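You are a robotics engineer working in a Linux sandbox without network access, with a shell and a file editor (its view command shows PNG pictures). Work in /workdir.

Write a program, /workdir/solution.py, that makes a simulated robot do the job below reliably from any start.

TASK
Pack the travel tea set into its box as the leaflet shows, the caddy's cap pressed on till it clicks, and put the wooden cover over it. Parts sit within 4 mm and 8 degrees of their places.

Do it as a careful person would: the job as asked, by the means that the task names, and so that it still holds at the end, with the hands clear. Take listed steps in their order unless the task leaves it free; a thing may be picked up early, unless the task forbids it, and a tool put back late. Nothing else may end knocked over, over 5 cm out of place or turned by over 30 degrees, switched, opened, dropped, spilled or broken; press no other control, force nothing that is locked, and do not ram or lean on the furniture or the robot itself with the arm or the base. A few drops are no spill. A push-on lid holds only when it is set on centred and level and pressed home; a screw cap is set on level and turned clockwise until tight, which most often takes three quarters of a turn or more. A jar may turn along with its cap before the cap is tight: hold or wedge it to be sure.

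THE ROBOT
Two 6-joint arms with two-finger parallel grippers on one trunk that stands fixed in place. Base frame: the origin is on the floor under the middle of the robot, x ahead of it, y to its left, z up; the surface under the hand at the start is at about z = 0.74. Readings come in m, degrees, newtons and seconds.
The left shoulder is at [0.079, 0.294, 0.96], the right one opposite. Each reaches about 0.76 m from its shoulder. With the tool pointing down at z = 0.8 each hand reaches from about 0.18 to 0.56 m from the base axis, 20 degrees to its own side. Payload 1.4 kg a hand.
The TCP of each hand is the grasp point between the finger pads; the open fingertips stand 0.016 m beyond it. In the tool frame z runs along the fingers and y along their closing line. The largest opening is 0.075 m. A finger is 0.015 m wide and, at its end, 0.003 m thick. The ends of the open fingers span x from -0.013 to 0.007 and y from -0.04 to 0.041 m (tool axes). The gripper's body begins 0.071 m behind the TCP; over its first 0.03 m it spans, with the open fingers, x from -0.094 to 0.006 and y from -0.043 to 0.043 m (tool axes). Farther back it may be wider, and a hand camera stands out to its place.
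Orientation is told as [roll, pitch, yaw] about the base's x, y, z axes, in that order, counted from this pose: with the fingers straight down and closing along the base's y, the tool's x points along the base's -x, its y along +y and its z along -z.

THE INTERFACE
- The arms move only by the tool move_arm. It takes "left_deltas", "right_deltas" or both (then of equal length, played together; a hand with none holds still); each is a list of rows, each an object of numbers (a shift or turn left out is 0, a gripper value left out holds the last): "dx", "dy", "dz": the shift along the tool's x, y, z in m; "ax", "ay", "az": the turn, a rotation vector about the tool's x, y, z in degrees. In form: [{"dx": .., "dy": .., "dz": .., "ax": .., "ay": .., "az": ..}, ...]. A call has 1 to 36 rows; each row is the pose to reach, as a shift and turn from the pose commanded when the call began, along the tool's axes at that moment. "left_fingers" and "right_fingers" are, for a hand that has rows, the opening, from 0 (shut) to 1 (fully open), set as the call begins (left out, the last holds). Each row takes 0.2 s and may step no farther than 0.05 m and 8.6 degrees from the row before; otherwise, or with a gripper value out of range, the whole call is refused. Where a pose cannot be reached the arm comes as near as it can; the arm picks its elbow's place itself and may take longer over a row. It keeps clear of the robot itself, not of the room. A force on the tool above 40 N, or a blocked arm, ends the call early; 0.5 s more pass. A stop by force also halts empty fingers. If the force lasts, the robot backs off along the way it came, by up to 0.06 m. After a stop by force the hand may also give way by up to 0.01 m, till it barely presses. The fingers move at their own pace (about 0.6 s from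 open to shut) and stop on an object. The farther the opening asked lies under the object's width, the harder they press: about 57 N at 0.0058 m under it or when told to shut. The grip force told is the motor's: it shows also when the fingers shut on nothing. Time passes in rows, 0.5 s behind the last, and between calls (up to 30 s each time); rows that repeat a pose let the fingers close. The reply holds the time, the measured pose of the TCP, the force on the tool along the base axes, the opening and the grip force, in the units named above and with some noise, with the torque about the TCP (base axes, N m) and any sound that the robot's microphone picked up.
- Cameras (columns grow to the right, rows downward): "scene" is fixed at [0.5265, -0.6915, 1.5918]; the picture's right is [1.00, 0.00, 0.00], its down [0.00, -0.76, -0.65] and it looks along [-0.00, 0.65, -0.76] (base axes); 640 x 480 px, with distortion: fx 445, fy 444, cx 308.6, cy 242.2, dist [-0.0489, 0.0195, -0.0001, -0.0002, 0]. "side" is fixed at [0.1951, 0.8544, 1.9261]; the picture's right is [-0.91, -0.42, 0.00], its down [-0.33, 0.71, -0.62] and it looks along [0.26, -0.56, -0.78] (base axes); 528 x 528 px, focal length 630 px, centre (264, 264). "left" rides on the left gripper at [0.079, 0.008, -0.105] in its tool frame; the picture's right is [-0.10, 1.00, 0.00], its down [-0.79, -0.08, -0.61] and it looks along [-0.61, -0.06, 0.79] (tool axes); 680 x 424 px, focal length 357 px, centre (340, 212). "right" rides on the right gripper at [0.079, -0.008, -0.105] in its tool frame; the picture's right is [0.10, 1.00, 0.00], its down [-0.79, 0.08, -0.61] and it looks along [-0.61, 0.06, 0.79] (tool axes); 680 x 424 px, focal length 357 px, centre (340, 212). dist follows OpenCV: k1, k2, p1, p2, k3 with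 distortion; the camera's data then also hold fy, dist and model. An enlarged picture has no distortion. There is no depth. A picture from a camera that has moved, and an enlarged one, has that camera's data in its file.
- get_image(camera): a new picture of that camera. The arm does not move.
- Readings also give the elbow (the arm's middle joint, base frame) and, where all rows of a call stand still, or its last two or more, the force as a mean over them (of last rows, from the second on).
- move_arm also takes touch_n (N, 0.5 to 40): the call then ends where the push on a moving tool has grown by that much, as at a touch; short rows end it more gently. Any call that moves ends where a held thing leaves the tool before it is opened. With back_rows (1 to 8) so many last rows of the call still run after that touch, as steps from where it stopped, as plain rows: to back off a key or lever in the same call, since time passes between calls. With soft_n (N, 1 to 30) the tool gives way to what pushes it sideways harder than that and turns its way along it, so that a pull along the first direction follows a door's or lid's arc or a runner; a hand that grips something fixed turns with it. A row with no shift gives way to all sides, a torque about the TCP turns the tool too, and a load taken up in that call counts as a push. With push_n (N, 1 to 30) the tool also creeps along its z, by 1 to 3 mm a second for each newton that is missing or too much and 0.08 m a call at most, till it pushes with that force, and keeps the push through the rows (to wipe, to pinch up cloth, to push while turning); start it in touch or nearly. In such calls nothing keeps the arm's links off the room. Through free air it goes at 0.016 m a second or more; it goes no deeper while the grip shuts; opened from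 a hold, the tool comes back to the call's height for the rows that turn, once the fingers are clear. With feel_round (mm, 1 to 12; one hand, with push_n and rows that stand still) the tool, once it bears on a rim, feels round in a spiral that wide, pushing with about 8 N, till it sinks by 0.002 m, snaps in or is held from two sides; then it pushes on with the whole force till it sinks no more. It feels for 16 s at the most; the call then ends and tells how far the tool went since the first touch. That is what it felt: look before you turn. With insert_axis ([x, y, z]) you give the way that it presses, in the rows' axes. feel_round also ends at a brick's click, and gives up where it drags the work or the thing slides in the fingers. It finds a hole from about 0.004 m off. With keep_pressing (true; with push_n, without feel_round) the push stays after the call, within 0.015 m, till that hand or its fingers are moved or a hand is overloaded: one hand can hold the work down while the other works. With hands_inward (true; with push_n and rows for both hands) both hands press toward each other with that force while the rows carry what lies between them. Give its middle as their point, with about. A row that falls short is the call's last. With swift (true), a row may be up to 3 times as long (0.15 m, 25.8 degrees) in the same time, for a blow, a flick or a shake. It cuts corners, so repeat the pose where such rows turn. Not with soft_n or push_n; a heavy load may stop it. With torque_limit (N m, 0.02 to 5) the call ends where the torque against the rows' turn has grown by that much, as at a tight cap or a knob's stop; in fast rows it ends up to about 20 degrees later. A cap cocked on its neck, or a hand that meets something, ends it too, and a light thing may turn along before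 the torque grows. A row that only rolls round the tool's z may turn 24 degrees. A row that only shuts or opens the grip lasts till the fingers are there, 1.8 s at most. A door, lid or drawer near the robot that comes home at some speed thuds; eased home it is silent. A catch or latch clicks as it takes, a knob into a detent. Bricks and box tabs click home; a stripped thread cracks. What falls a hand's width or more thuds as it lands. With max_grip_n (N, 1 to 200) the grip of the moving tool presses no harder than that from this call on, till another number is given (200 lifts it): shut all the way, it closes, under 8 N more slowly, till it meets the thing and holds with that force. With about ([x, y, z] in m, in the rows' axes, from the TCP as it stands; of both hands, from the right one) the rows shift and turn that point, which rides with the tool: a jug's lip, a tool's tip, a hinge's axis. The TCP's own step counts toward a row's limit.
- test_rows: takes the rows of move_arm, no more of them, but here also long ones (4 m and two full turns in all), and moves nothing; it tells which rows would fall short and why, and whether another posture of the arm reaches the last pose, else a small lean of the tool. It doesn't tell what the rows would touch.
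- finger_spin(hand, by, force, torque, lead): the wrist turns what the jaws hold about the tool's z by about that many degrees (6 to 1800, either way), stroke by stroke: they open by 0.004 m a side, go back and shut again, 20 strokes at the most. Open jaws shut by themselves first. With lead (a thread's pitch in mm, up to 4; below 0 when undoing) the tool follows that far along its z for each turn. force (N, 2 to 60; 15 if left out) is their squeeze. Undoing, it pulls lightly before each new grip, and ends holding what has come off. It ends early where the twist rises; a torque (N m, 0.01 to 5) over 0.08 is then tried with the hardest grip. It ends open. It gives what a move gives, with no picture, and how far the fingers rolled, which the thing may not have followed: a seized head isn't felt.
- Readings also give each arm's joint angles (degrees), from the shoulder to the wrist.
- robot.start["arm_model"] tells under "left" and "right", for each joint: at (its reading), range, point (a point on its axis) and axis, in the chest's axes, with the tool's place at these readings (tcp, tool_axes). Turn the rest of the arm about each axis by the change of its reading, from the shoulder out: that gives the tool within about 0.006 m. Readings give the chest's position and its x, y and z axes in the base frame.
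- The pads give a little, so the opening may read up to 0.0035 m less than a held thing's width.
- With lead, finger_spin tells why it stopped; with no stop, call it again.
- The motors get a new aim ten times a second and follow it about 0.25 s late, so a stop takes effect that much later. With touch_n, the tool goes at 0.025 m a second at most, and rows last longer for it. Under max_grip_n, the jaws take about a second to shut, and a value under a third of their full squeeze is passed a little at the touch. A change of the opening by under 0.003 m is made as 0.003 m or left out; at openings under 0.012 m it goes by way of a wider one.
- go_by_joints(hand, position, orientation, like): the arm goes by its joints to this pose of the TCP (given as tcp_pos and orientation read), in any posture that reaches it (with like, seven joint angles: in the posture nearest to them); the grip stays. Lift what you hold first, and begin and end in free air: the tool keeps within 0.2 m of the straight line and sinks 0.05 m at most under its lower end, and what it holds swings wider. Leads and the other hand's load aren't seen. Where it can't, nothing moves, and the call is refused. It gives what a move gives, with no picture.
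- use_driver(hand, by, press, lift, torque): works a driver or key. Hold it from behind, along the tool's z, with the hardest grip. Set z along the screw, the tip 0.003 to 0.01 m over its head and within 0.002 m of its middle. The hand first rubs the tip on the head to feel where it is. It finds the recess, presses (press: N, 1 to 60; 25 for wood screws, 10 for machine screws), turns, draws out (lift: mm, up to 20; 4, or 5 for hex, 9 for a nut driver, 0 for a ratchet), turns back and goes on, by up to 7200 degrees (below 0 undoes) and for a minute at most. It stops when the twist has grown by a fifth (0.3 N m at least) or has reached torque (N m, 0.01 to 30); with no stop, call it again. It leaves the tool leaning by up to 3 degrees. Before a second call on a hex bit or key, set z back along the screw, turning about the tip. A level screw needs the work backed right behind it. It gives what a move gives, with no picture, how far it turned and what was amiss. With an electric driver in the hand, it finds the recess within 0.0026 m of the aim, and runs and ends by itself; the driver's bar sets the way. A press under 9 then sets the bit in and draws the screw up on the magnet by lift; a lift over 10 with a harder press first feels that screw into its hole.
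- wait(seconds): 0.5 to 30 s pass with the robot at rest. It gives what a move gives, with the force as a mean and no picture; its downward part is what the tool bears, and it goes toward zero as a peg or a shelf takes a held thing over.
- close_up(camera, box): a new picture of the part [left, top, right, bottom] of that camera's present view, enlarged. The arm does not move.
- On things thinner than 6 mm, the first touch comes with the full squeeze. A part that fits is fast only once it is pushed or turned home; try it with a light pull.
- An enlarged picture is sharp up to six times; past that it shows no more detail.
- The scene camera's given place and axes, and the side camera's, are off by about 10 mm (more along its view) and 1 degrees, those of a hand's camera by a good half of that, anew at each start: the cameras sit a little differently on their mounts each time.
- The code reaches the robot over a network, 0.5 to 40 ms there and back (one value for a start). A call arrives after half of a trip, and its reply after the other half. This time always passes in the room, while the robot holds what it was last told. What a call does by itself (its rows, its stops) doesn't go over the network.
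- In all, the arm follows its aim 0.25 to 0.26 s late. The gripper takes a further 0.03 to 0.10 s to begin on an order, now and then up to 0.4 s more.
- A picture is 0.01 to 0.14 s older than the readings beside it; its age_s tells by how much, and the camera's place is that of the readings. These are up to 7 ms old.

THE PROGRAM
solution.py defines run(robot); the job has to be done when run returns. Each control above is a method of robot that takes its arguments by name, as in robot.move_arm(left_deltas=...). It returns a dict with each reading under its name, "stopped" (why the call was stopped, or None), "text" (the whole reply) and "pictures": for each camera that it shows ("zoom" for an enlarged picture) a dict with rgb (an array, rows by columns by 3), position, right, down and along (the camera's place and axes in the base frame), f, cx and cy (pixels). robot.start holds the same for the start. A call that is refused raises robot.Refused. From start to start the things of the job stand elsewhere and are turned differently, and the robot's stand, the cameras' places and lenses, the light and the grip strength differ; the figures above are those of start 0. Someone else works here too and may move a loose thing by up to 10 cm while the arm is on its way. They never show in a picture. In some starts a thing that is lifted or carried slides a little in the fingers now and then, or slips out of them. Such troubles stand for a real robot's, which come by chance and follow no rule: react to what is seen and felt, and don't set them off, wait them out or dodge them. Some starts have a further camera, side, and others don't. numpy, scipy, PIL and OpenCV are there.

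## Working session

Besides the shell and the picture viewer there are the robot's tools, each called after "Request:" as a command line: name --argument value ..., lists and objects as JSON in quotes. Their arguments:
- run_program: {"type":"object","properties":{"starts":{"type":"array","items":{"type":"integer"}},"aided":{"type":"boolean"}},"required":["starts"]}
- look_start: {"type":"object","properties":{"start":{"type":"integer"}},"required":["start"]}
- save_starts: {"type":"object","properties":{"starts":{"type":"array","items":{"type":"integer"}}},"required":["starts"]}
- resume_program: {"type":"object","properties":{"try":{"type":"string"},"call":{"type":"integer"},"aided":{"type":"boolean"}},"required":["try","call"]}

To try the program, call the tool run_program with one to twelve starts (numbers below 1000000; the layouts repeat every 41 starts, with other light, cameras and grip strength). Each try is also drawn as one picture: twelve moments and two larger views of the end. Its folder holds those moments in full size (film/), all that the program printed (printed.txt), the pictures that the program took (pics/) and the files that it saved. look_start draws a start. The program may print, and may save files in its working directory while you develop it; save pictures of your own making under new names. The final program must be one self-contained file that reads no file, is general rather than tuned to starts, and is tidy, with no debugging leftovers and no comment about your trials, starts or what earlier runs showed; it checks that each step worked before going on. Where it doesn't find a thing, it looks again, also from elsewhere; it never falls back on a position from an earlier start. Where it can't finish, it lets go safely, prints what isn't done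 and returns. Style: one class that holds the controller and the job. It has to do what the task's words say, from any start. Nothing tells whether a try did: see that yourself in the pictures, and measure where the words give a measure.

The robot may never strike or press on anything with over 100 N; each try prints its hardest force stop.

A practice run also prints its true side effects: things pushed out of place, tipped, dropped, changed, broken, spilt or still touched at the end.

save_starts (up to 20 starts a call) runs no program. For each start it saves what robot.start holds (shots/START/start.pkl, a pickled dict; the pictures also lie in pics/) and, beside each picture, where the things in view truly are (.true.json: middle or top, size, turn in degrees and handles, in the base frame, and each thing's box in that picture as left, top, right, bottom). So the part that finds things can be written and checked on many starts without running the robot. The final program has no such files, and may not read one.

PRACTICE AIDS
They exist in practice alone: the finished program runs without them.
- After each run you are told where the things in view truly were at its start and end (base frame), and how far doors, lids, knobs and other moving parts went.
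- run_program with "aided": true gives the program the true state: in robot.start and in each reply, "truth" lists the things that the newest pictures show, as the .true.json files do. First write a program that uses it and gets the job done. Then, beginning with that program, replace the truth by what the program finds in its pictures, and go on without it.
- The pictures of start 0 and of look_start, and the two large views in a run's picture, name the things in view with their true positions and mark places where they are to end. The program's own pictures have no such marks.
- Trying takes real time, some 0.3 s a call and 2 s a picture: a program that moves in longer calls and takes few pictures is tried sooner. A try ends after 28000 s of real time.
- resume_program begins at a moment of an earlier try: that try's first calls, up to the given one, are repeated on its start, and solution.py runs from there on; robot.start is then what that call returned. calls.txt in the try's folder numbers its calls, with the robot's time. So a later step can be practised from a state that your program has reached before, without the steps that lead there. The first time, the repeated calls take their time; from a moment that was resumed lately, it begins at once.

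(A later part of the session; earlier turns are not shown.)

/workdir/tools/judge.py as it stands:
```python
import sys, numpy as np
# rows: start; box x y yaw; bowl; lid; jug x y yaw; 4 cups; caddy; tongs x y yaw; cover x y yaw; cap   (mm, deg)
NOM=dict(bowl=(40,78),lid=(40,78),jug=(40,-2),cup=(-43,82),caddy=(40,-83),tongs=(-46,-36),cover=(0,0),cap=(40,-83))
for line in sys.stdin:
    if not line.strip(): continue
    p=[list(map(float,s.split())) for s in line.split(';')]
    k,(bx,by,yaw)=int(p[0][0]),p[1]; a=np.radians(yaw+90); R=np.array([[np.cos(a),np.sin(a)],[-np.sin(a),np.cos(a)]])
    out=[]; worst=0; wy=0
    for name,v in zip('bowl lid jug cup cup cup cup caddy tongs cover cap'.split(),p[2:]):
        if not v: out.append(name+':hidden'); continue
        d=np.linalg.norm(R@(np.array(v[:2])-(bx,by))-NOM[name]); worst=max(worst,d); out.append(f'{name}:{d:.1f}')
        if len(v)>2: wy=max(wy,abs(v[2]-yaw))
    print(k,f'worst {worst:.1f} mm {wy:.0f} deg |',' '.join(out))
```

Request:
run_program --starts '[12337,12356,12393,12433,12471,12513,12564,12624,12629,12702,12750,12777]'

```text
start 12337: the program ran to its end; ended at 632 s after 328 calls; force stops 0; side effects: none; picture: runs/044_start12337/film.png
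truly, at the start (base frame, m): tea set box middle [0.472, -0.168, 0.756], turned -91.0 degrees; green brewing bowl middle [0.506, -0.555, 0.769], turned 0.0 degrees; green bowl lid middle [0.501, 0.138, 0.758], turned 2.0 degrees; brown sharing jug middle [0.494, 0.23, 0.775], turned -88.0 degrees; green china cup middle [0.501, 0.046, 0.76], turned 2.0 degrees; green china cup middle [0.404, 0.224, 0.76], turned 2.0 degrees; green china cup middle [0.406, 0.134, 0.76], turned 2.0 degrees; green china cup middle [0.411, 0.045, 0.76], turned 2.0 degrees; red tea caddy middle [0.5, -0.373, 0.774], turned 0.0 degrees; bamboo cup tongs middle [0.415, -0.465, 0.752], turned -86.0 degrees; wooden box cover middle [0.698, -0.186, 0.801], turned -89.0 degrees; gold caddy cap middle [0.502, -0.46, 0.752], turned 0.0 degrees; green t-shirt middle [0.523, 0.468, 0.746], its own corners (two of the hem, then the upper outer ends) [[0.681, 0.517, 0.749], [0.68, 0.424, 0.75], [0.578, 0.37, 0.75], [0.578, 0.567, 0.737]], the middle of its top edge [0.706, 0.471, 0.742], 27% lying open; cream tea tray middle [0.47, -0.465, 0.747], turned -90.0 degrees; cream tea tray middle [0.465, 0.137, 0.747], turned -88.0 degrees
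truly, at the end (base frame, m): tea set box middle [0.472, -0.168, 0.756], turned -91.0 degrees; green brewing bowl middle [0.513, -0.091, 0.777], turned 53.0 degrees; green bowl lid middle [0.513, -0.091, 0.81], turned -32.0 degrees; brown sharing jug middle [0.512, -0.172, 0.783], turned -90.0 degrees; green china cup middle [0.432, -0.086, 0.768], turned -5.0 degrees; green china cup middle [0.432, -0.086, 0.798], turned -35.0 degrees; green china cup middle [0.432, -0.086, 0.788], turned -23.0 degrees; green china cup middle [0.433, -0.086, 0.778], turned -2.0 degrees; red tea caddy middle [0.51, -0.252, 0.782], turned 17.0 degrees; bamboo cup tongs middle [0.426, -0.203, 0.774], turned -91.0 degrees; wooden box cover middle [0.47, -0.168, 0.813], turned -91.0 degrees; gold caddy cap middle [0.51, -0.252, 0.811], turned 28.0 degrees; cream tea tray middle [0.47, -0.465, 0.747], turned -90.0 degrees; green t-shirt middle [0.523, 0.468, 0.746], its own corners (two of the hem, then the upper outer ends) [[0.681, 0.517, 0.749], [0.68, 0.424, 0.75], [0.578, 0.37, 0.75], [0.578, 0.567, 0.737]], the middle of its top edge [0.706, 0.471, 0.742], 27% lying open; striped towel middle [0.484, -0.731, 0.755], its own corners [[0.614, -0.696, 0.741], [0.363, -0.629, 0.741], [0.366, -0.836, 0.741], [0.618, -0.823, 0.744]], 34% lying open; cream tea tray middle [0.465, 0.137, 0.747], turned -88.0 degrees
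Trying again, as the cap isn't where it was.

start 12356: the program ran to its end; ended at 582 s after 305 calls; force stops 0; side effects: none; picture: runs/044_start12356/film.png
truly, at the start (base frame, m): tea set box middle [0.465, -0.168, 0.756], turned -89.0 degrees; green brewing bowl middle [0.506, -0.555, 0.769], turned 0.0 degrees; green bowl lid middle [0.507, 0.133, 0.758], turned 1.0 degrees; brown sharing jug middle [0.502, 0.225, 0.775], turned -89.0 degrees; green china cup middle [0.504, 0.041, 0.76], turned 1.0 degrees; green china cup middle [0.413, 0.222, 0.76], turned 1.0 degrees; green china cup middle [0.411, 0.132, 0.76], turned 1.0 degrees; green china cup middle [0.414, 0.042, 0.76], turned 1.0 degrees; red tea caddy middle [0.5, -0.373, 0.774], turned 0.0 degrees; bamboo cup tongs middle [0.415, -0.465, 0.752], turned -86.0 degrees; wooden box cover middle [0.696, -0.16, 0.801], turned -93.0 degrees; gold caddy cap middle [0.502, -0.46, 0.752], turned 0.0 degrees; green t-shirt middle [0.523, 0.468, 0.746], its own corners (two of the hem, then the upper outer ends) [[0.681, 0.517, 0.749], [0.68, 0.424, 0.749], [0.578, 0.37, 0.75], [0.578, 0.567, 0.737]], the middle of its top edge [0.706, 0.471, 0.742], 27% lying open; cream tea tray middle [0.471, 0.132, 0.747], turned -89.0 degrees; cream tea tray middle [0.47, -0.465, 0.747], turned -90.0 degrees
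truly, at the end (base frame, m): tea set box middle [0.465, -0.168, 0.756], turned -89.0 degrees; green brewing bowl middle [0.504, -0.089, 0.777], turned 56.0 degrees; green bowl lid middle [0.505, -0.089, 0.81], turned -36.0 degrees; brown sharing jug middle [0.505, -0.169, 0.783], turned -88.0 degrees; green china cup middle [0.419, -0.086, 0.768], turned -4.0 degrees; green china cup middle [0.42, -0.087, 0.798], turned -43.0 degrees; green china cup middle [0.42, -0.087, 0.788], turned -28.0 degrees; green china cup middle [0.42, -0.086, 0.778], turned -7.0 degrees; red tea caddy middle [0.506, -0.25, 0.782], turned 11.0 degrees; bamboo cup tongs middle [0.419, -0.206, 0.774], turned -89.0 degrees; wooden box cover middle [0.464, -0.17, 0.813], turned -89.0 degrees; gold caddy cap middle [0.506, -0.25, 0.811], turned 31.0 degrees; cream tea tray middle [0.47, -0.465, 0.747], turned -90.0 degrees; green t-shirt middle [0.523, 0.468, 0.746], its own corners (two of the hem, then the upper outer ends) [[0.681, 0.517, 0.749], [0.68, 0.424, 0.749], [0.578, 0.37, 0.75], [0.578, 0.567, 0.737]], the middle of its top edge [0.706, 0.471, 0.742], 27% lying open; striped towel middle [0.484, -0.731, 0.755], its own corners [[0.614, -0.696, 0.741], [0.363, -0.629, 0.741], [0.366, -0.836, 0.741], [0.618, -0.823, 0.744]], 34% lying open; cream tea tray middle [0.471, 0.132, 0.747], turned -89.0 degrees
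Trying again, as the tongs have turned in the fingers.

start 12393: the program ran to its end; ended at 616 s after 317 calls; force stops 0; side effects: none; picture: runs/044_start12393/film.png
truly, at the start (base frame, m): tea set box middle [0.51, -0.16, 0.756], turned -90.0 degrees; green brewing bowl middle [0.567, -0.544, 0.769], turned 2.0 degrees; green bowl lid middle [0.558, 0.146, 0.758], turned -1.0 degrees; brown sharing jug middle [0.555, 0.238, 0.775], turned -91.0 degrees; green china cup middle [0.552, 0.054, 0.76], turned -1.0 degrees; green china cup middle [0.465, 0.237, 0.76], turned -1.0 degrees; green china cup middle [0.462, 0.147, 0.76], turned -1.0 degrees; green china cup middle [0.462, 0.057, 0.76], turned -1.0 degrees; red tea caddy middle [0.554, -0.362, 0.774], turned 2.0 degrees; bamboo cup tongs middle [0.472, -0.457, 0.752], turned -84.0 degrees; wooden box cover middle [0.709, -0.15, 0.801], turned -92.0 degrees; gold caddy cap middle [0.559, -0.449, 0.752], turned 2.0 degrees; cream tea tray middle [0.527, -0.455, 0.747], turned -88.0 degrees; green t-shirt middle [0.573, 0.468, 0.746], its own corners (two of the hem, then the upper outer ends) [[0.731, 0.517, 0.749], [0.73, 0.424, 0.747], [0.628, 0.37, 0.75], [0.628, 0.567, 0.737]], the middle of its top edge [0.756, 0.471, 0.742], 27% lying open
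truly, at the end (base frame, m): tea set box middle [0.51, -0.16, 0.756], turned -90.0 degrees; green brewing bowl middle [0.548, -0.083, 0.777], turned 54.0 degrees; green bowl lid middle [0.548, -0.082, 0.81], turned -21.0 degrees; brown sharing jug middle [0.549, -0.163, 0.783], turned -88.0 degrees; green china cup middle [0.467, -0.077, 0.768], turned -11.0 degrees; green china cup middle [0.469, -0.076, 0.798], turned -28.0 degrees; green china cup middle [0.468, -0.077, 0.788], turned -17.0 degrees; green china cup middle [0.468, -0.077, 0.778], turned -7.0 degrees; red tea caddy middle [0.551, -0.244, 0.782], turned 18.0 degrees; bamboo cup tongs middle [0.464, -0.195, 0.774], turned -90.0 degrees; wooden box cover middle [0.511, -0.159, 0.813], turned -90.0 degrees; gold caddy cap middle [0.551, -0.244, 0.811], turned 31.0 degrees; cream tea tray middle [0.527, -0.455, 0.747], turned -88.0 degrees; green t-shirt middle [0.573, 0.468, 0.746], its own corners (two of the hem, then the upper outer ends) [[0.731, 0.517, 0.749], [0.73, 0.424, 0.747], [0.628, 0.37, 0.75], [0.628, 0.567, 0.737]], the middle of its top edge [0.756, 0.471, 0.742], 27% lying open; striped towel middle [0.534, -0.731, 0.755], its own corners [[0.664, -0.696, 0.741], [0.413, -0.629, 0.741], [0.416, -0.836, 0.741], [0.668, -0.823, 0.744]], 34% lying open; cream tea tray middle [0.522, 0.146, 0.747], turned -91.0 degrees
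Trying again, as the cup isn't where it was.

start 12433: the program ran to its end; ended at 556 s after 298 calls; force stops 0; side effects: none; picture: runs/044_start12433/film.png
truly, at the start (base frame, m): tea set box middle [0.464, -0.104, 0.756], turned -87.0 degrees; green brewing bowl middle [0.505, -0.5, 0.769], turned 0.0 degrees; green bowl lid middle [0.51, 0.197, 0.758], turned 0.0 degrees; brown sharing jug middle [0.506, 0.289, 0.775], turned -90.0 degrees; green china cup middle [0.505, 0.105, 0.76], turned 0.0 degrees; green china cup middle [0.416, 0.287, 0.76], turned 0.0 degrees; green china cup middle [0.414, 0.197, 0.76], turned 0.0 degrees; green china cup middle [0.415, 0.107, 0.76], turned 0.0 degrees; red tea caddy middle [0.498, -0.318, 0.774], turned 0.0 degrees; bamboo cup tongs middle [0.413, -0.41, 0.752], turned -86.0 degrees; wooden box cover middle [0.703, -0.107, 0.801], turned -88.0 degrees; gold caddy cap middle [0.5, -0.405, 0.752], turned 0.0 degrees; cream tea tray middle [0.474, 0.197, 0.747], turned -90.0 degrees; cream tea tray middle [0.468, -0.41, 0.747], turned -90.0 degrees
truly, at the end (base frame, m): tea set box middle [0.464, -0.104, 0.756], turned -87.0 degrees; green brewing bowl middle [0.501, -0.024, 0.777], turned 61.0 degrees; green bowl lid middle [0.501, -0.024, 0.81], turned -27.0 degrees; brown sharing jug middle [0.502, -0.103, 0.783], turned -87.0 degrees; green china cup middle [0.418, -0.024, 0.768], turned -14.0 degrees; green china cup middle [0.417, -0.024, 0.798], turned -22.0 degrees; green china cup middle [0.417, -0.024, 0.788], turned -25.0 degrees; green china cup middle [0.417, -0.024, 0.778], turned -13.0 degrees; red tea caddy middle [0.507, -0.186, 0.782], turned 23.0 degrees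; bamboo cup tongs middle [0.421, -0.143, 0.774], turned -87.0 degrees; wooden box cover middle [0.465, -0.105, 0.813], turned -87.0 degrees; gold caddy cap middle [0.507, -0.186, 0.811], turned 38.0 degrees; cream tea tray middle [0.468, -0.41, 0.747], turned -90.0 degrees; green t-shirt middle [0.523, 0.518, 0.746], its own corners (two of the hem, then the upper outer ends) [[0.681, 0.567, 0.749], [0.68, 0.474, 0.749], [0.578, 0.42, 0.75], [0.578, 0.617, 0.737]], the middle of its top edge [0.706, 0.521, 0.742], 27% lying open; striped towel middle [0.484, -0.681, 0.755], its own corners [[0.614, -0.646, 0.741], [0.363, -0.579, 0.741], [0.366, -0.786, 0.741], [0.618, -0.773, 0.744]], 34% lying open; cream tea tray middle [0.474, 0.197, 0.747], turned -90.0 degrees
Trying again, as the cap isn't where it was.

start 12471: the program ran to its end; ended at 550 s after 290 calls; force stops 0; side effects: none; picture: runs/044_start12471/film.png
truly, at the start (base frame, m): tea set box middle [0.508, -0.112, 0.756], turned -89.0 degrees; green brewing bowl middle [0.553, -0.508, 0.769], turned -1.0 degrees; green bowl lid middle [0.555, 0.198, 0.758], turned 4.0 degrees; brown sharing jug middle [0.545, 0.289, 0.775], turned -86.0 degrees; green china cup middle [0.556, 0.106, 0.76], turned 4.0 degrees; green china cup middle [0.455, 0.282, 0.76], turned 4.0 degrees; green china cup middle [0.459, 0.192, 0.76], turned 4.0 degrees; green china cup middle [0.466, 0.102, 0.76], turned 4.0 degrees; red tea caddy middle [0.55, -0.326, 0.774], turned -1.0 degrees; bamboo cup tongs middle [0.463, -0.416, 0.752], turned -87.0 degrees; wooden box cover middle [0.74, -0.111, 0.801], turned -97.0 degrees; gold caddy cap middle [0.55, -0.413, 0.752], turned -1.0 degrees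; cream tea tray middle [0.518, -0.418, 0.747], turned -91.0 degrees; green t-shirt middle [0.573, 0.518, 0.746], its own corners (two of the hem, then the upper outer ends) [[0.731, 0.567, 0.749], [0.73, 0.474, 0.747], [0.628, 0.42, 0.75], [0.628, 0.617, 0.737]], the middle of its top edge [0.756, 0.521, 0.742], 27% lying open; cream tea tray middle [0.519, 0.196, 0.747], turned -86.0 degrees
truly, at the end (base frame, m): tea set box middle [0.508, -0.112, 0.756], turned -89.0 degrees; green brewing bowl middle [0.549, -0.032, 0.777], turned 50.0 degrees; green bowl lid middle [0.55, -0.033, 0.81], turned -23.0 degrees; brown sharing jug middle [0.548, -0.112, 0.783], turned -89.0 degrees; green china cup middle [0.466, -0.03, 0.778], turned -17.0 degrees; green china cup middle [0.466, -0.029, 0.798], turned -38.0 degrees; green china cup middle [0.466, -0.03, 0.788], turned -30.0 degrees; green china cup middle [0.466, -0.03, 0.768], turned -15.0 degrees; red tea caddy middle [0.548, -0.195, 0.782], turned 19.0 degrees; bamboo cup tongs middle [0.462, -0.149, 0.774], turned -90.0 degrees; wooden box cover middle [0.509, -0.112, 0.813], turned -90.0 degrees; gold caddy cap middle [0.548, -0.195, 0.811], turned 26.0 degrees; cream tea tray middle [0.518, -0.418, 0.747], turned -91.0 degrees; green t-shirt middle [0.573, 0.518, 0.746], its own corners (two of the hem, then the upper outer ends) [[0.731, 0.567, 0.749], [0.73, 0.474, 0.747], [0.628, 0.42, 0.75], [0.628, 0.617, 0.737]], the middle of its top edge [0.756, 0.521, 0.742], 27% lying open; striped towel middle [0.534, -0.681, 0.755], its own corners [[0.664, -0.646, 0.741], [0.413, -0.579, 0.741], [0.416, -0.786, 0.741], [0.668, -0.773, 0.744]], 34% lying open; cream tea tray middle [0.519, 0.195, 0.747], turned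 -86.0 degrees

start 12513: the program ran to its end; ended at 513 s after 276 calls; force stops 0; side effects: none; picture: runs/044_start12513/film.png
truly, at the start (base frame, m): tea set box middle [0.46, -0.11, 0.756], turned -90.0 degrees; green brewing bowl middle [0.503, -0.499, 0.769], turned -2.0 degrees; green bowl lid middle [0.506, 0.189, 0.758], turned -1.0 degrees; brown sharing jug middle [0.505, 0.282, 0.775], turned -91.0 degrees; green china cup middle [0.5, 0.098, 0.76], turned -1.0 degrees; green china cup middle [0.415, 0.282, 0.76], turned -1.0 degrees; green china cup middle [0.41, 0.192, 0.76], turned -1.0 degrees; green china cup middle [0.41, 0.102, 0.76], turned -1.0 degrees; red tea caddy middle [0.503, -0.317, 0.774], turned -2.0 degrees; bamboo cup tongs middle [0.415, -0.406, 0.752], turned -88.0 degrees; wooden box cover middle [0.701, -0.122, 0.801], turned -89.0 degrees; gold caddy cap middle [0.502, -0.404, 0.752], turned -2.0 degrees; cream tea tray middle [0.47, 0.19, 0.747], turned -91.0 degrees; cream tea tray middle [0.47, -0.408, 0.747], turned -92.0 degrees
truly, at the end (base frame, m): tea set box middle [0.46, -0.11, 0.756], turned -90.0 degrees; green brewing bowl middle [0.499, -0.033, 0.777], turned 56.0 degrees; green bowl lid middle [0.499, -0.032, 0.81], turned -33.0 degrees; brown sharing jug middle [0.501, -0.114, 0.783], turned -88.0 degrees; green china cup middle [0.419, -0.029, 0.768], turned -14.0 degrees; green china cup middle [0.418, -0.029, 0.798], turned -44.0 degrees; green china cup middle [0.418, -0.029, 0.788], turned -33.0 degrees; green china cup middle [0.418, -0.029, 0.778], turned -20.0 degrees; red tea caddy middle [0.5, -0.193, 0.782], turned 21.0 degrees; bamboo cup tongs middle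 [0.415, -0.146, 0.774], turned -90.0 degrees; wooden box cover middle [0.46, -0.11, 0.813], turned -90.0 degrees; gold caddy cap middle [0.5, -0.193, 0.811], turned 26.0 degrees; cream tea tray middle [0.47, -0.408, 0.747], turned -92.0 degrees; green t-shirt middle [0.523, 0.518, 0.746], its own corners (two of the hem, then the upper outer ends) [[0.681, 0.567, 0.749], [0.68, 0.474, 0.747], [0.578, 0.42, 0.75], [0.578, 0.617, 0.737]], the middle of its top edge [0.706, 0.521, 0.742], 27% lying open; striped towel middle [0.484, -0.681, 0.755], its own corners [[0.614, -0.646, 0.741], [0.363, -0.579, 0.741], [0.366, -0.786, 0.741], [0.618, -0.773, 0.744]], 34% lying open; cream tea tray middle [0.47, 0.19, 0.747], turned -91.0 degrees

start 12564: the program ran to its end; ended at 658 s after 337 calls; force stops 0; side effects: none; picture: runs/044_start12564/film.png
truly, at the start (base frame, m): tea set box middle [0.511, -0.118, 0.756], turned -93.0 degrees; green brewing bowl middle [0.556, -0.505, 0.769], turned 0.0 degrees; green bowl lid middle [0.556, 0.193, 0.758], turned -1.0 degrees; brown sharing jug middle [0.553, 0.285, 0.775], turned -91.0 degrees; green china cup middle [0.55, 0.101, 0.76], turned -1.0 degrees; green china cup middle [0.463, 0.284, 0.76], turned -1.0 degrees; green china cup middle [0.46, 0.194, 0.76], turned -1.0 degrees; green china cup middle [0.46, 0.104, 0.76], turned -1.0 degrees; red tea caddy middle [0.55, -0.323, 0.774], turned 0.0 degrees; bamboo cup tongs middle [0.465, -0.415, 0.752], turned -86.0 degrees; wooden box cover middle [0.75, -0.142, 0.801], turned -85.0 degrees; gold caddy cap middle [0.552, -0.41, 0.752], turned 0.0 degrees; green t-shirt middle [0.573, 0.518, 0.746], its own corners (two of the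 hem, then the upper outer ends) [[0.731, 0.567, 0.749], [0.73, 0.474, 0.75], [0.628, 0.42, 0.75], [0.628, 0.617, 0.737]], the middle of its top edge [0.756, 0.521, 0.742], 27% lying open; cream tea tray middle [0.52, -0.415, 0.747], turned -90.0 degrees; cream tea tray middle [0.52, 0.193, 0.747], turned -91.0 degrees
truly, at the end (base frame, m): tea set box middle [0.511, -0.118, 0.756], turned -93.0 degrees; green brewing bowl middle [0.553, -0.044, 0.777], turned 50.0 degrees; green bowl lid middle [0.554, -0.043, 0.81], turned -32.0 degrees; brown sharing jug middle [0.548, -0.124, 0.783], turned -93.0 degrees; green china cup middle [0.474, -0.033, 0.768], turned -18.0 degrees; green china cup middle [0.476, -0.032, 0.798], turned -40.0 degrees; green china cup middle [0.475, -0.033, 0.788], turned -30.0 degrees; green china cup middle [0.475, -0.033, 0.778], turned -18.0 degrees; red tea caddy middle [0.545, -0.203, 0.782], turned 18.0 degrees; bamboo cup tongs middle [0.463, -0.153, 0.774], turned -94.0 degrees; wooden box cover middle [0.51, -0.118, 0.813], turned -93.0 degrees; gold caddy cap middle [0.545, -0.203, 0.811], turned 24.0 degrees; cream tea tray middle [0.52, -0.415, 0.747], turned -90.0 degrees; green t-shirt middle [0.573, 0.518, 0.746], its own corners (two of the hem, then the upper outer ends) [[0.731, 0.567, 0.749], [0.73, 0.474, 0.75], [0.628, 0.42, 0.75], [0.628, 0.617, 0.737]], the middle of its top edge [0.756, 0.521, 0.742], 27% lying open; striped towel middle [0.534, -0.681, 0.755], its own corners [[0.664, -0.646, 0.741], [0.413, -0.579, 0.741], [0.416, -0.786, 0.741], [0.668, -0.773, 0.744]], 34% lying open; cream tea tray middle [0.52, 0.193, 0.747], turned -91.0 degrees
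Trying again, as the jug isn't where it was.

start 12624: the program ran to its end; ended at 613 s after 317 calls; force stops 0; side effects: none; picture: runs/044_start12624/film.png
truly, at the start (base frame, m): tea set box middle [0.472, -0.168, 0.756], turned -91.0 degrees; green brewing bowl middle [0.506, -0.555, 0.769], turned 0.0 degrees; green bowl lid middle [0.501, 0.138, 0.758], turned 2.0 degrees; brown sharing jug middle [0.494, 0.23, 0.775], turned -88.0 degrees; green china cup middle [0.501, 0.046, 0.76], turned 2.0 degrees; green china cup middle [0.404, 0.224, 0.76], turned 2.0 degrees; green china cup middle [0.406, 0.134, 0.76], turned 2.0 degrees; green china cup middle [0.411, 0.045, 0.76], turned 2.0 degrees; red tea caddy middle [0.5, -0.373, 0.774], turned 0.0 degrees; bamboo cup tongs middle [0.415, -0.465, 0.752], turned -86.0 degrees; wooden box cover middle [0.698, -0.186, 0.801], turned -89.0 degrees; gold caddy cap middle [0.502, -0.46, 0.752], turned 0.0 degrees; green t-shirt middle [0.523, 0.468, 0.746], its own corners (two of the hem, then the upper outer ends) [[0.681, 0.517, 0.749], [0.68, 0.424, 0.75], [0.578, 0.37, 0.75], [0.578, 0.567, 0.737]], the middle of its top edge [0.706, 0.471, 0.742], 27% lying open; cream tea tray middle [0.47, -0.465, 0.747], turned -90.0 degrees; cream tea tray middle [0.465, 0.137, 0.747], turned -88.0 degrees
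truly, at the end (base frame, m): tea set box middle [0.472, -0.168, 0.756], turned -91.0 degrees; green brewing bowl middle [0.513, -0.091, 0.777], turned 53.0 degrees; green bowl lid middle [0.512, -0.09, 0.81], turned -37.0 degrees; brown sharing jug middle [0.51, -0.171, 0.783], turned -90.0 degrees; green china cup middle [0.431, -0.086, 0.768], turned -11.0 degrees; green china cup middle [0.43, -0.085, 0.798], turned -37.0 degrees; green china cup middle [0.431, -0.085, 0.788], turned -20.0 degrees; green china cup middle [0.431, -0.086, 0.778], turned 1.0 degrees; red tea caddy middle [0.512, -0.251, 0.782], turned 11.0 degrees; bamboo cup tongs middle [0.424, -0.203, 0.774], turned -91.0 degrees; wooden box cover middle [0.47, -0.168, 0.813], turned -91.0 degrees; gold caddy cap middle [0.512, -0.251, 0.811], turned 19.0 degrees; cream tea tray middle [0.47, -0.465, 0.747], turned -90.0 degrees; green t-shirt middle [0.523, 0.468, 0.746], its own corners (two of the hem, then the upper outer ends) [[0.681, 0.517, 0.749], [0.68, 0.424, 0.75], [0.578, 0.37, 0.75], [0.578, 0.567, 0.737]], the middle of its top edge [0.706, 0.471, 0.742], 27% lying open; striped towel middle [0.484, -0.731, 0.755], its own corners [[0.614, -0.696, 0.741], [0.363, -0.629, 0.741], [0.366, -0.836, 0.741], [0.618, -0.823, 0.744]], 34% lying open; cream tea tray middle [0.465, 0.137, 0.747], turned -88.0 degrees
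Trying again, as the right arm stopped: stopped in row 8 (right hand): the held thing left the tool; the commanded pose is now the measured one.

start 12629: the program ran to its end; ended at 534 s after 281 calls; force stops 0; side effects: none; picture: runs/044_start12629/film.png
truly, at the start (base frame, m): tea set box middle [0.47, -0.106, 0.756], turned -88.0 degrees; green brewing bowl middle [0.506, -0.505, 0.769], turned 0.0 degrees; green bowl lid middle [0.501, 0.215, 0.758], turned 5.0 degrees; brown sharing jug middle [0.488, 0.306, 0.775], turned -85.0 degrees; green china cup middle [0.506, 0.123, 0.76], turned 5.0 degrees; green china cup middle [0.399, 0.295, 0.76], turned 5.0 degrees; green china cup middle [0.405, 0.206, 0.76], turned 5.0 degrees; green china cup middle [0.416, 0.116, 0.76], turned 5.0 degrees; red tea caddy middle [0.5, -0.323, 0.774], turned 0.0 degrees; bamboo cup tongs middle [0.415, -0.415, 0.752], turned -86.0 degrees; wooden box cover middle [0.702, -0.109, 0.801], turned -81.0 degrees; gold caddy cap middle [0.502, -0.41, 0.752], turned 0.0 degrees; cream tea tray middle [0.465, 0.211, 0.747], turned -85.0 degrees; cream tea tray middle [0.47, -0.415, 0.747], turned -90.0 degrees
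truly, at the end (base frame, m): tea set box middle [0.47, -0.106, 0.756], turned -88.0 degrees; green brewing bowl middle [0.508, -0.029, 0.777], turned 51.0 degrees; green bowl lid middle [0.508, -0.028, 0.81], turned -37.0 degrees; brown sharing jug middle [0.51, -0.107, 0.783], turned -87.0 degrees; green china cup middle [0.425, -0.026, 0.778], turned -14.0 degrees; green china cup middle [0.425, -0.027, 0.798], turned -39.0 degrees; green china cup middle [0.425, -0.026, 0.788], turned -28.0 degrees; green china cup middle [0.424, -0.025, 0.768], turned 5.0 degrees; red tea caddy middle [0.514, -0.188, 0.782], turned 22.0 degrees; bamboo cup tongs middle [0.426, -0.143, 0.774], turned -89.0 degrees; wooden box cover middle [0.469, -0.106, 0.813], turned -88.0 degrees; gold caddy cap middle [0.514, -0.188, 0.811], turned 21.0 degrees; cream tea tray middle [0.471, -0.415, 0.747], turned -90.0 degrees; green t-shirt middle [0.523, 0.518, 0.746], its own corners (two of the hem, then the upper outer ends) [[0.681, 0.567, 0.749], [0.68, 0.474, 0.749], [0.578, 0.42, 0.75], [0.578, 0.617, 0.737]], the middle of its top edge [0.706, 0.521, 0.742], 27% lying open; cream tea tray middle [0.465, 0.211, 0.747], turned -85.0 degrees; striped towel middle [0.484, -0.681, 0.755], its own corners [[0.614, -0.646, 0.741], [0.363, -0.579, 0.741], [0.366, -0.786, 0.741], [0.618, -0.773, 0.744]], 34% lying open

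start 12702: the program ran to its end; ended at 569 s after 307 calls; force stops 0; side effects: none; picture: runs/044_start12702/film.png
truly, at the start (base frame, m): tea set box middle [0.51, -0.01, 0.756], turned -90.0 degrees; green brewing bowl middle [0.559, -0.4, 0.769], turned 3.0 degrees; green bowl lid middle [0.557, 0.285, 0.758], turned -1.0 degrees; brown sharing jug middle [0.554, 0.377, 0.775], turned -91.0 degrees; green china cup middle [0.552, 0.193, 0.76], turned -1.0 degrees; green china cup middle [0.464, 0.376, 0.76], turned -1.0 degrees; green china cup middle [0.461, 0.286, 0.76], turned -1.0 degrees; green china cup middle [0.462, 0.196, 0.76], turned -1.0 degrees; red tea caddy middle [0.544, -0.218, 0.774], turned 3.0 degrees; bamboo cup tongs middle [0.464, -0.314, 0.752], turned -83.0 degrees; wooden box cover middle [0.748, -0.024, 0.801], turned -89.0 degrees; gold caddy cap middle [0.55, -0.305, 0.752], turned 3.0 degrees; cream tea tray middle [0.518, -0.312, 0.747], turned -87.0 degrees; striped towel middle [0.534, -0.581, 0.755], its own corners [[0.664, -0.546, 0.741], [0.413, -0.479, 0.741], [0.416, -0.686, 0.741], [0.668, -0.673, 0.744]], 34% lying open; cream tea tray middle [0.521, 0.285, 0.747], turned -91.0 degrees; green t-shirt middle [0.573, 0.618, 0.746], its own corners (two of the hem, then the upper outer ends) [[0.731, 0.667, 0.749], [0.73, 0.574, 0.748], [0.628, 0.52, 0.75], [0.628, 0.717, 0.737]], the middle of its top edge [0.756, 0.621, 0.742], 27% lying open
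truly, at the end (base frame, m): tea set box middle [0.51, -0.01, 0.756], turned -90.0 degrees; green brewing bowl middle [0.549, 0.067, 0.777], turned 54.0 degrees; green bowl lid middle [0.55, 0.067, 0.81], turned -27.0 degrees; brown sharing jug middle [0.549, -0.01, 0.783], turned -90.0 degrees; green china cup middle [0.468, 0.072, 0.768], turned -19.0 degrees; green china cup middle [0.467, 0.072, 0.798], turned -44.0 degrees; green china cup middle [0.467, 0.072, 0.788], turned -28.0 degrees; green china cup middle [0.467, 0.072, 0.778], turned -24.0 degrees; red tea caddy middle [0.552, -0.093, 0.782], turned 13.0 degrees; bamboo cup tongs middle [0.465, -0.046, 0.774], turned -90.0 degrees; wooden box cover middle [0.512, -0.008, 0.813], turned -90.0 degrees; gold caddy cap middle [0.552, -0.093, 0.811], turned 23.0 degrees; cream tea tray middle [0.518, -0.312, 0.747], turned -87.0 degrees; striped towel middle [0.534, -0.581, 0.755], its own corners [[0.664, -0.546, 0.741], [0.413, -0.479, 0.741], [0.416, -0.686, 0.741], [0.668, -0.673, 0.744]], 34% lying open; cream tea tray middle [0.521, 0.285, 0.747], turned -91.0 degrees; green t-shirt middle [0.573, 0.618, 0.746], its own corners (two of the hem, then the upper outer ends) [[0.731, 0.667, 0.749], [0.73, 0.574, 0.748], [0.628, 0.52, 0.75], [0.628, 0.717, 0.737]], the middle of its top edge [0.756, 0.621, 0.742], 27% lying open
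Trying again, as the cup isn't gripped.
Trying again, as the cup isn't where it was.

start 12750: the program ran to its end; ended at 538 s after 283 calls; force stops 0; side effects: none; picture: runs/044_start12750/film.png
truly, at the start (base frame, m): tea set box middle [0.46, 0.04, 0.756], turned -90.0 degrees; green brewing bowl middle [0.52, -0.349, 0.769], turned 4.0 degrees; green bowl lid middle [0.503, 0.35, 0.758], turned 2.0 degrees; brown sharing jug middle [0.496, 0.441, 0.775], turned -88.0 degrees; green china cup middle [0.503, 0.258, 0.76], turned 2.0 degrees; green china cup middle [0.406, 0.436, 0.76], turned 2.0 degrees; green china cup middle [0.407, 0.346, 0.76], turned 2.0 degrees; green china cup middle [0.413, 0.256, 0.76], turned 2.0 degrees; red tea caddy middle [0.5, -0.168, 0.774], turned 4.0 degrees; bamboo cup tongs middle [0.422, -0.266, 0.752], turned -82.0 degrees; wooden box cover middle [0.659, 0.048, 0.801], turned -91.0 degrees; gold caddy cap middle [0.508, -0.254, 0.752], turned 4.0 degrees; cream tea tray middle [0.477, -0.262, 0.747], turned -86.0 degrees; cream tea tray middle [0.467, 0.348, 0.747], turned -88.0 degrees
truly, at the end (base frame, m): tea set box middle [0.46, 0.04, 0.756], turned -90.0 degrees; green bowl lid middle [0.5, 0.117, 0.81], turned -22.0 degrees; brown sharing jug middle [0.501, 0.038, 0.783], turned -89.0 degrees; green china cup middle [0.418, 0.122, 0.768], turned -18.0 degrees; green china cup middle [0.418, 0.123, 0.798], turned -58.0 degrees; green china cup middle [0.418, 0.123, 0.788], turned -41.0 degrees; green china cup middle [0.418, 0.122, 0.778], turned -18.0 degrees; red tea caddy middle [0.499, -0.043, 0.782], turned 2.0 degrees; wooden box cover middle [0.459, 0.04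, 0.813], turned -90.0 degrees; gold caddy cap middle [0.499, -0.043, 0.811], turned 26.0 degrees; striped towel middle [0.484, -0.531, 0.755], its own corners [[0.614, -0.496, 0.741], [0.363, -0.429, 0.741], [0.366, -0.636, 0.741], [0.618, -0.623, 0.744]], 34% lying open; cream tea tray middle [0.467, 0.348, 0.747], turned -88.0 degrees; cream tea tray middle [0.477, -0.262, 0.747], turned -86.0 degrees; green t-shirt middle [0.523, 0.668, 0.746], its own corners (two of the hem, then the upper outer ends) [[0.681, 0.717, 0.749], [0.68, 0.624, 0.747], [0.578, 0.57, 0.75], [0.578, 0.767, 0.737]], the middle of its top edge [0.706, 0.671, 0.742], 27% lying open

start 12777: the program ran to its end; ended at 567 s after 299 calls; force stops 0; side effects: none; picture: runs/044_start12777/film.png
truly, at the start (base frame, m): tea set box middle [0.46, 0.031, 0.756], turned -87.0 degrees; green brewing bowl middle [0.506, -0.355, 0.769], turned 0.0 degrees; green bowl lid middle [0.505, 0.354, 0.758], turned 6.0 degrees; brown sharing jug middle [0.49, 0.445, 0.775], turned -84.0 degrees; green china cup middle [0.511, 0.262, 0.76], turned 6.0 degrees; green china cup middle [0.401, 0.433, 0.76], turned 6.0 degrees; green china cup middle [0.409, 0.343, 0.76], turned 6.0 degrees; green china cup middle [0.421, 0.254, 0.76], turned 6.0 degrees; red tea caddy middle [0.5, -0.173, 0.774], turned 0.0 degrees; bamboo cup tongs middle [0.415, -0.265, 0.752], turned -86.0 degrees; wooden box cover middle [0.668, 0.029, 0.801], turned -92.0 degrees; gold caddy cap middle [0.502, -0.26, 0.752], turned 0.0 degrees; cream tea tray middle [0.469, 0.35, 0.747], turned -84.0 degrees; cream tea tray middle [0.47, -0.265, 0.747], turned -90.0 degrees; striped towel middle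 [0.484, -0.531, 0.755], its own corners [[0.614, -0.496, 0.741], [0.363, -0.429, 0.741], [0.366, -0.636, 0.741], [0.618, -0.623, 0.744]], 34% lying open
truly, at the end (base frame, m): tea set box middle [0.461, 0.031, 0.756], turned -87.0 degrees; green brewing bowl middle [0.497, 0.111, 0.777], turned 55.0 degrees; green bowl lid middle [0.497, 0.11, 0.81], turned -19.0 degrees; brown sharing jug middle [0.499, 0.032, 0.783], turned -87.0 degrees; green china cup middle [0.413, 0.111, 0.778], turned -14.0 degrees; green china cup middle [0.413, 0.111, 0.798], turned -46.0 degrees; green china cup middle [0.413, 0.111, 0.788], turned -36.0 degrees; green china cup middle [0.412, 0.111, 0.768], turned -10.0 degrees; red tea caddy middle [0.504, -0.05, 0.782], turned 8.0 degrees; bamboo cup tongs middle [0.417, -0.008, 0.774], turned -87.0 degrees; wooden box cover middle [0.461, 0.03, 0.813], turned -87.0 degrees; gold caddy cap middle [0.504, -0.05, 0.811], turned 24.0 degrees; striped towel middle [0.484, -0.531, 0.755], its own corners [[0.614, -0.496, 0.741], [0.363, -0.429, 0.741], [0.366, -0.636, 0.741], [0.618, -0.623, 0.744]], 34% lying open; cream tea tray middle [0.469, 0.35, 0.747], turned -84.0 degrees; cream tea tray middle [0.47, -0.265, 0.747], turned -90.0 degrees; green t-shirt middle [0.523, 0.668, 0.746], its own corners (two of the hem, then the upper outer ends) [[0.681, 0.717, 0.749], [0.68, 0.624, 0.749], [0.578, 0.57, 0.75], [0.578, 0.767, 0.737]], the middle of its top edge [0.706, 0.671, 0.742], 27% lying open
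Trying again, as the cup isn't where it was.
```

```bash
cd /workdir; python tools/judge.py <<'E' | cut -c1-150
12337;472 -168 -91;513 -91;513 -91;512 -172 -90;432 -86;432 -86;432 -86;433 -86;510 -252;426 -203 -91;470 -168 -91;510 -252
12356;465 -168 -89;504 -89;505 -89;505 -169 -88;419 -86;420 -87;420 -87;420 -86;506 -250;419 -206 -89;464 -170 -89;506 -250
12393;510 -160 -90;548 -83;548 -82;549 -163 -88;467 -77;469 -76;468 -77;468 -77;551 -244;464 -195 -90;511 -159 -90;551 -244
12433;464 -104 -87;501 -24;501 -24;502 -103 -87;418 -24;417 -24;417 -24;417 -24;507 -186;421 -143 -87;465 -105 -87;507 -186
12471;508 -112 -89;549 -32;550 -33;548 -112 -89;466 -30;466 -29;466 -30;466 -30;548 -195;462 -149 -90;509 -112 -90;548 -195
12513;460 -110 -90;499 -33;499 -32;501 -114 -88;419 -29;418 -29;418 -29;418 -29;500 -193;415 -146 -90;460 -110 -90;500 -193
12564;511 -118 -93;553 -44;554 -43;548 -124 -93;474 -33;476 -32;475 -33;475 -33;545 -203;463 -153 -94;510 -118 -93;545 -203
12624;472 -168 -91;513 -91;512 -90;510 -171 -90;431 -86;430 -85;431 -85;431 -86;512 -251;424 -203 -91;470 -168 -91;512 -251
12629;470 -106 -88;508 -29;508 -28;510 -107 -87;425 -26;425 -27;425 -26;424 -25;514 -188;426 -143 -89;469 -106 -88;514 -188
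12702;510 -10 -90;549 67;550 67;549 -10 -90;468 72;467 72;467 72;467 72;552 -93;465 -46 -90;512 -8 -90;552 -93
12750;460 40 -90;;500 117;501 38 -89;418 122;418 123;418 123;418 122;499 -43;;459 40 -90;499 -43
12777;461 31 -87;497 111;497 110;499 32 -87;413 111;413 111;413 111;412 111;504 -50;417 -8 -87;461 30 -87;504 -50
E
cmp solution.py runs/044_start12750/solution.py && echo same; ls runs/044_start12750/pics | grep png | tail -12 | tr '\n' ' '; grep go_by runs/044_start12624/calls.txt; ls runs/044_start12624/pics | grep png | awk -F_ '{printf "%s%s ", $1, substr($2,1,1)}' | cut -c150-900; echo; ls runs/044_start12702/pics | grep png | awk -F_ '{printf "%s%s ", $1, substr($2,1,1)}' | cut -c230-560
```

```text
12337 worst 2.7 mm 1 deg | bowl:0.5 lid:0.5 jug:1.3 cup:1.7 cup:1.7 cup:1.7 cup:2.7 caddy:0.6 tongs:0.7 cover:2.0 cap:0.6
12356 worst 2.2 mm 1 deg | bowl:0.5 lid:1.4 jug:0.3 cup:1.8 cup:0.6 cup:0.6 cup:1.0 caddy:0.5 tongs:1.4 cover:2.2 cap:0.5
12393 worst 2.8 mm 2 deg | bowl:2.2 lid:2.0 jug:1.4 cup:1.0 cup:2.8 cup:1.4 cup:1.4 caddy:1.4 tongs:1.0 cover:1.4 cap:1.4
12433 worst 2.2 mm 0 deg | bowl:1.1 lid:1.1 jug:2.2 cup:1.3 cup:0.4 cup:0.4 cup:0.4 caddy:1.8 tongs:1.2 cover:1.4 cap:1.8
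12471 worst 3.4 mm 1 deg | bowl:2.7 lid:3.4 jug:1.3 cup:2.5 cup:3.0 cup:2.5 cup:2.5 caddy:1.6 tongs:0.7 cover:1.0 cap:1.6
12513 worst 2.2 mm 2 deg | bowl:1.4 lid:1.0 jug:2.2 cup:2.2 cup:1.4 cup:1.4 cup:1.4 caddy:0.0 tongs:1.0 cover:0.0 cap:0.0
12564 worst 4.1 mm 1 deg | bowl:2.7 lid:1.3 jug:3.4 cup:1.9 cup:4.1 cup:2.8 cup:2.8 caddy:1.6 tongs:1.5 cover:1.0 cap:1.6
12624 worst 2.0 mm 1 deg | bowl:0.5 lid:1.5 jug:2.0 cup:0.9 cup:0.5 cup:0.6 cup:0.9 caddy:1.6 tongs:1.4 cover:2.0 cap:1.6
12629 worst 2.5 mm 1 deg | bowl:2.5 lid:1.5 jug:0.4 cup:0.9 cup:1.7 cup:0.9 cup:0.6 caddy:1.2 tongs:0.9 cover:1.0 cap:1.2
12702 worst 2.8 mm 0 deg | bowl:1.4 lid:1.0 jug:2.2 cup:1.0 cup:0.0 cup:0.0 cup:0.0 caddy:2.0 tongs:1.0 cover:2.8 cap:2.0
12750 worst 1.4 mm 1 deg | bowl:hidden lid:1.0 jug:1.0 cup:1.0 cup:1.4 cup:1.4 cup:1.0 caddy:1.0 tongs:hidden cover:1.0 cap:1.0
12777 worst 2.2 mm 0 deg | bowl:0.1 lid:1.0 jug:2.2 cup:0.8 cup:0.8 cup:0.8 cup:1.8 caddy:1.3 tongs:0.6 cover:1.0 cap:1.3
same
294_right.png 296_right.png 297_right.png 299_right.png 301_zoom.png 303_left.png 305_left.png 311_left.png 313_zoom.png 315_zoom.png 317_zoom.png 322_zoom.png 223 432.1 s go_by_joints
 060z 061z 065r 069l 070z 074r 077r 081r 084r 086r 090r 093r 097l 099l 104l 107l 109l 111l 114l 116l 118l 122l 124l 125z 128l 130l 134l 144r 147r 151r 153r 156r 159r 163r 164z 165r 169l 171l 175l 178l 180l 183l 186l 190r 192r 196r 199r 201r 204r 207r 211l 213l 217l 219l 222l 225l 228l 230l 232l 237l 239l 241l 244l 248l 251r 253r 257r 263r 265r 266z 268r 270r 274r 277r 279r 282r 285r 287r 289r 294r 296r 298r 300r 303r 308r 311r 313r 317r 319r 321r 323r 326r 330l 331l 333l 335l 337z 339r 341r 347r 349z 351z 353z 358z 

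 107l 109l 111l 114l 117l 119l 120z 123l 125l 129l 132l 134l 137l 142l 143z 144l 146l 149l 153l 155l 158l 160l 163l 166l 169l 171l 175l 177l 180l 183l 186l 189l 191l 197l 200l 202l 204l 205z 207l 209l 214l 216l 218l 221l 225l 227l 229l 233l 236l 238l 241l 244l 248r 250r 254r 256r 258r 260r 263r 266r 269r 271r 273r 277r 280r 282r 
```

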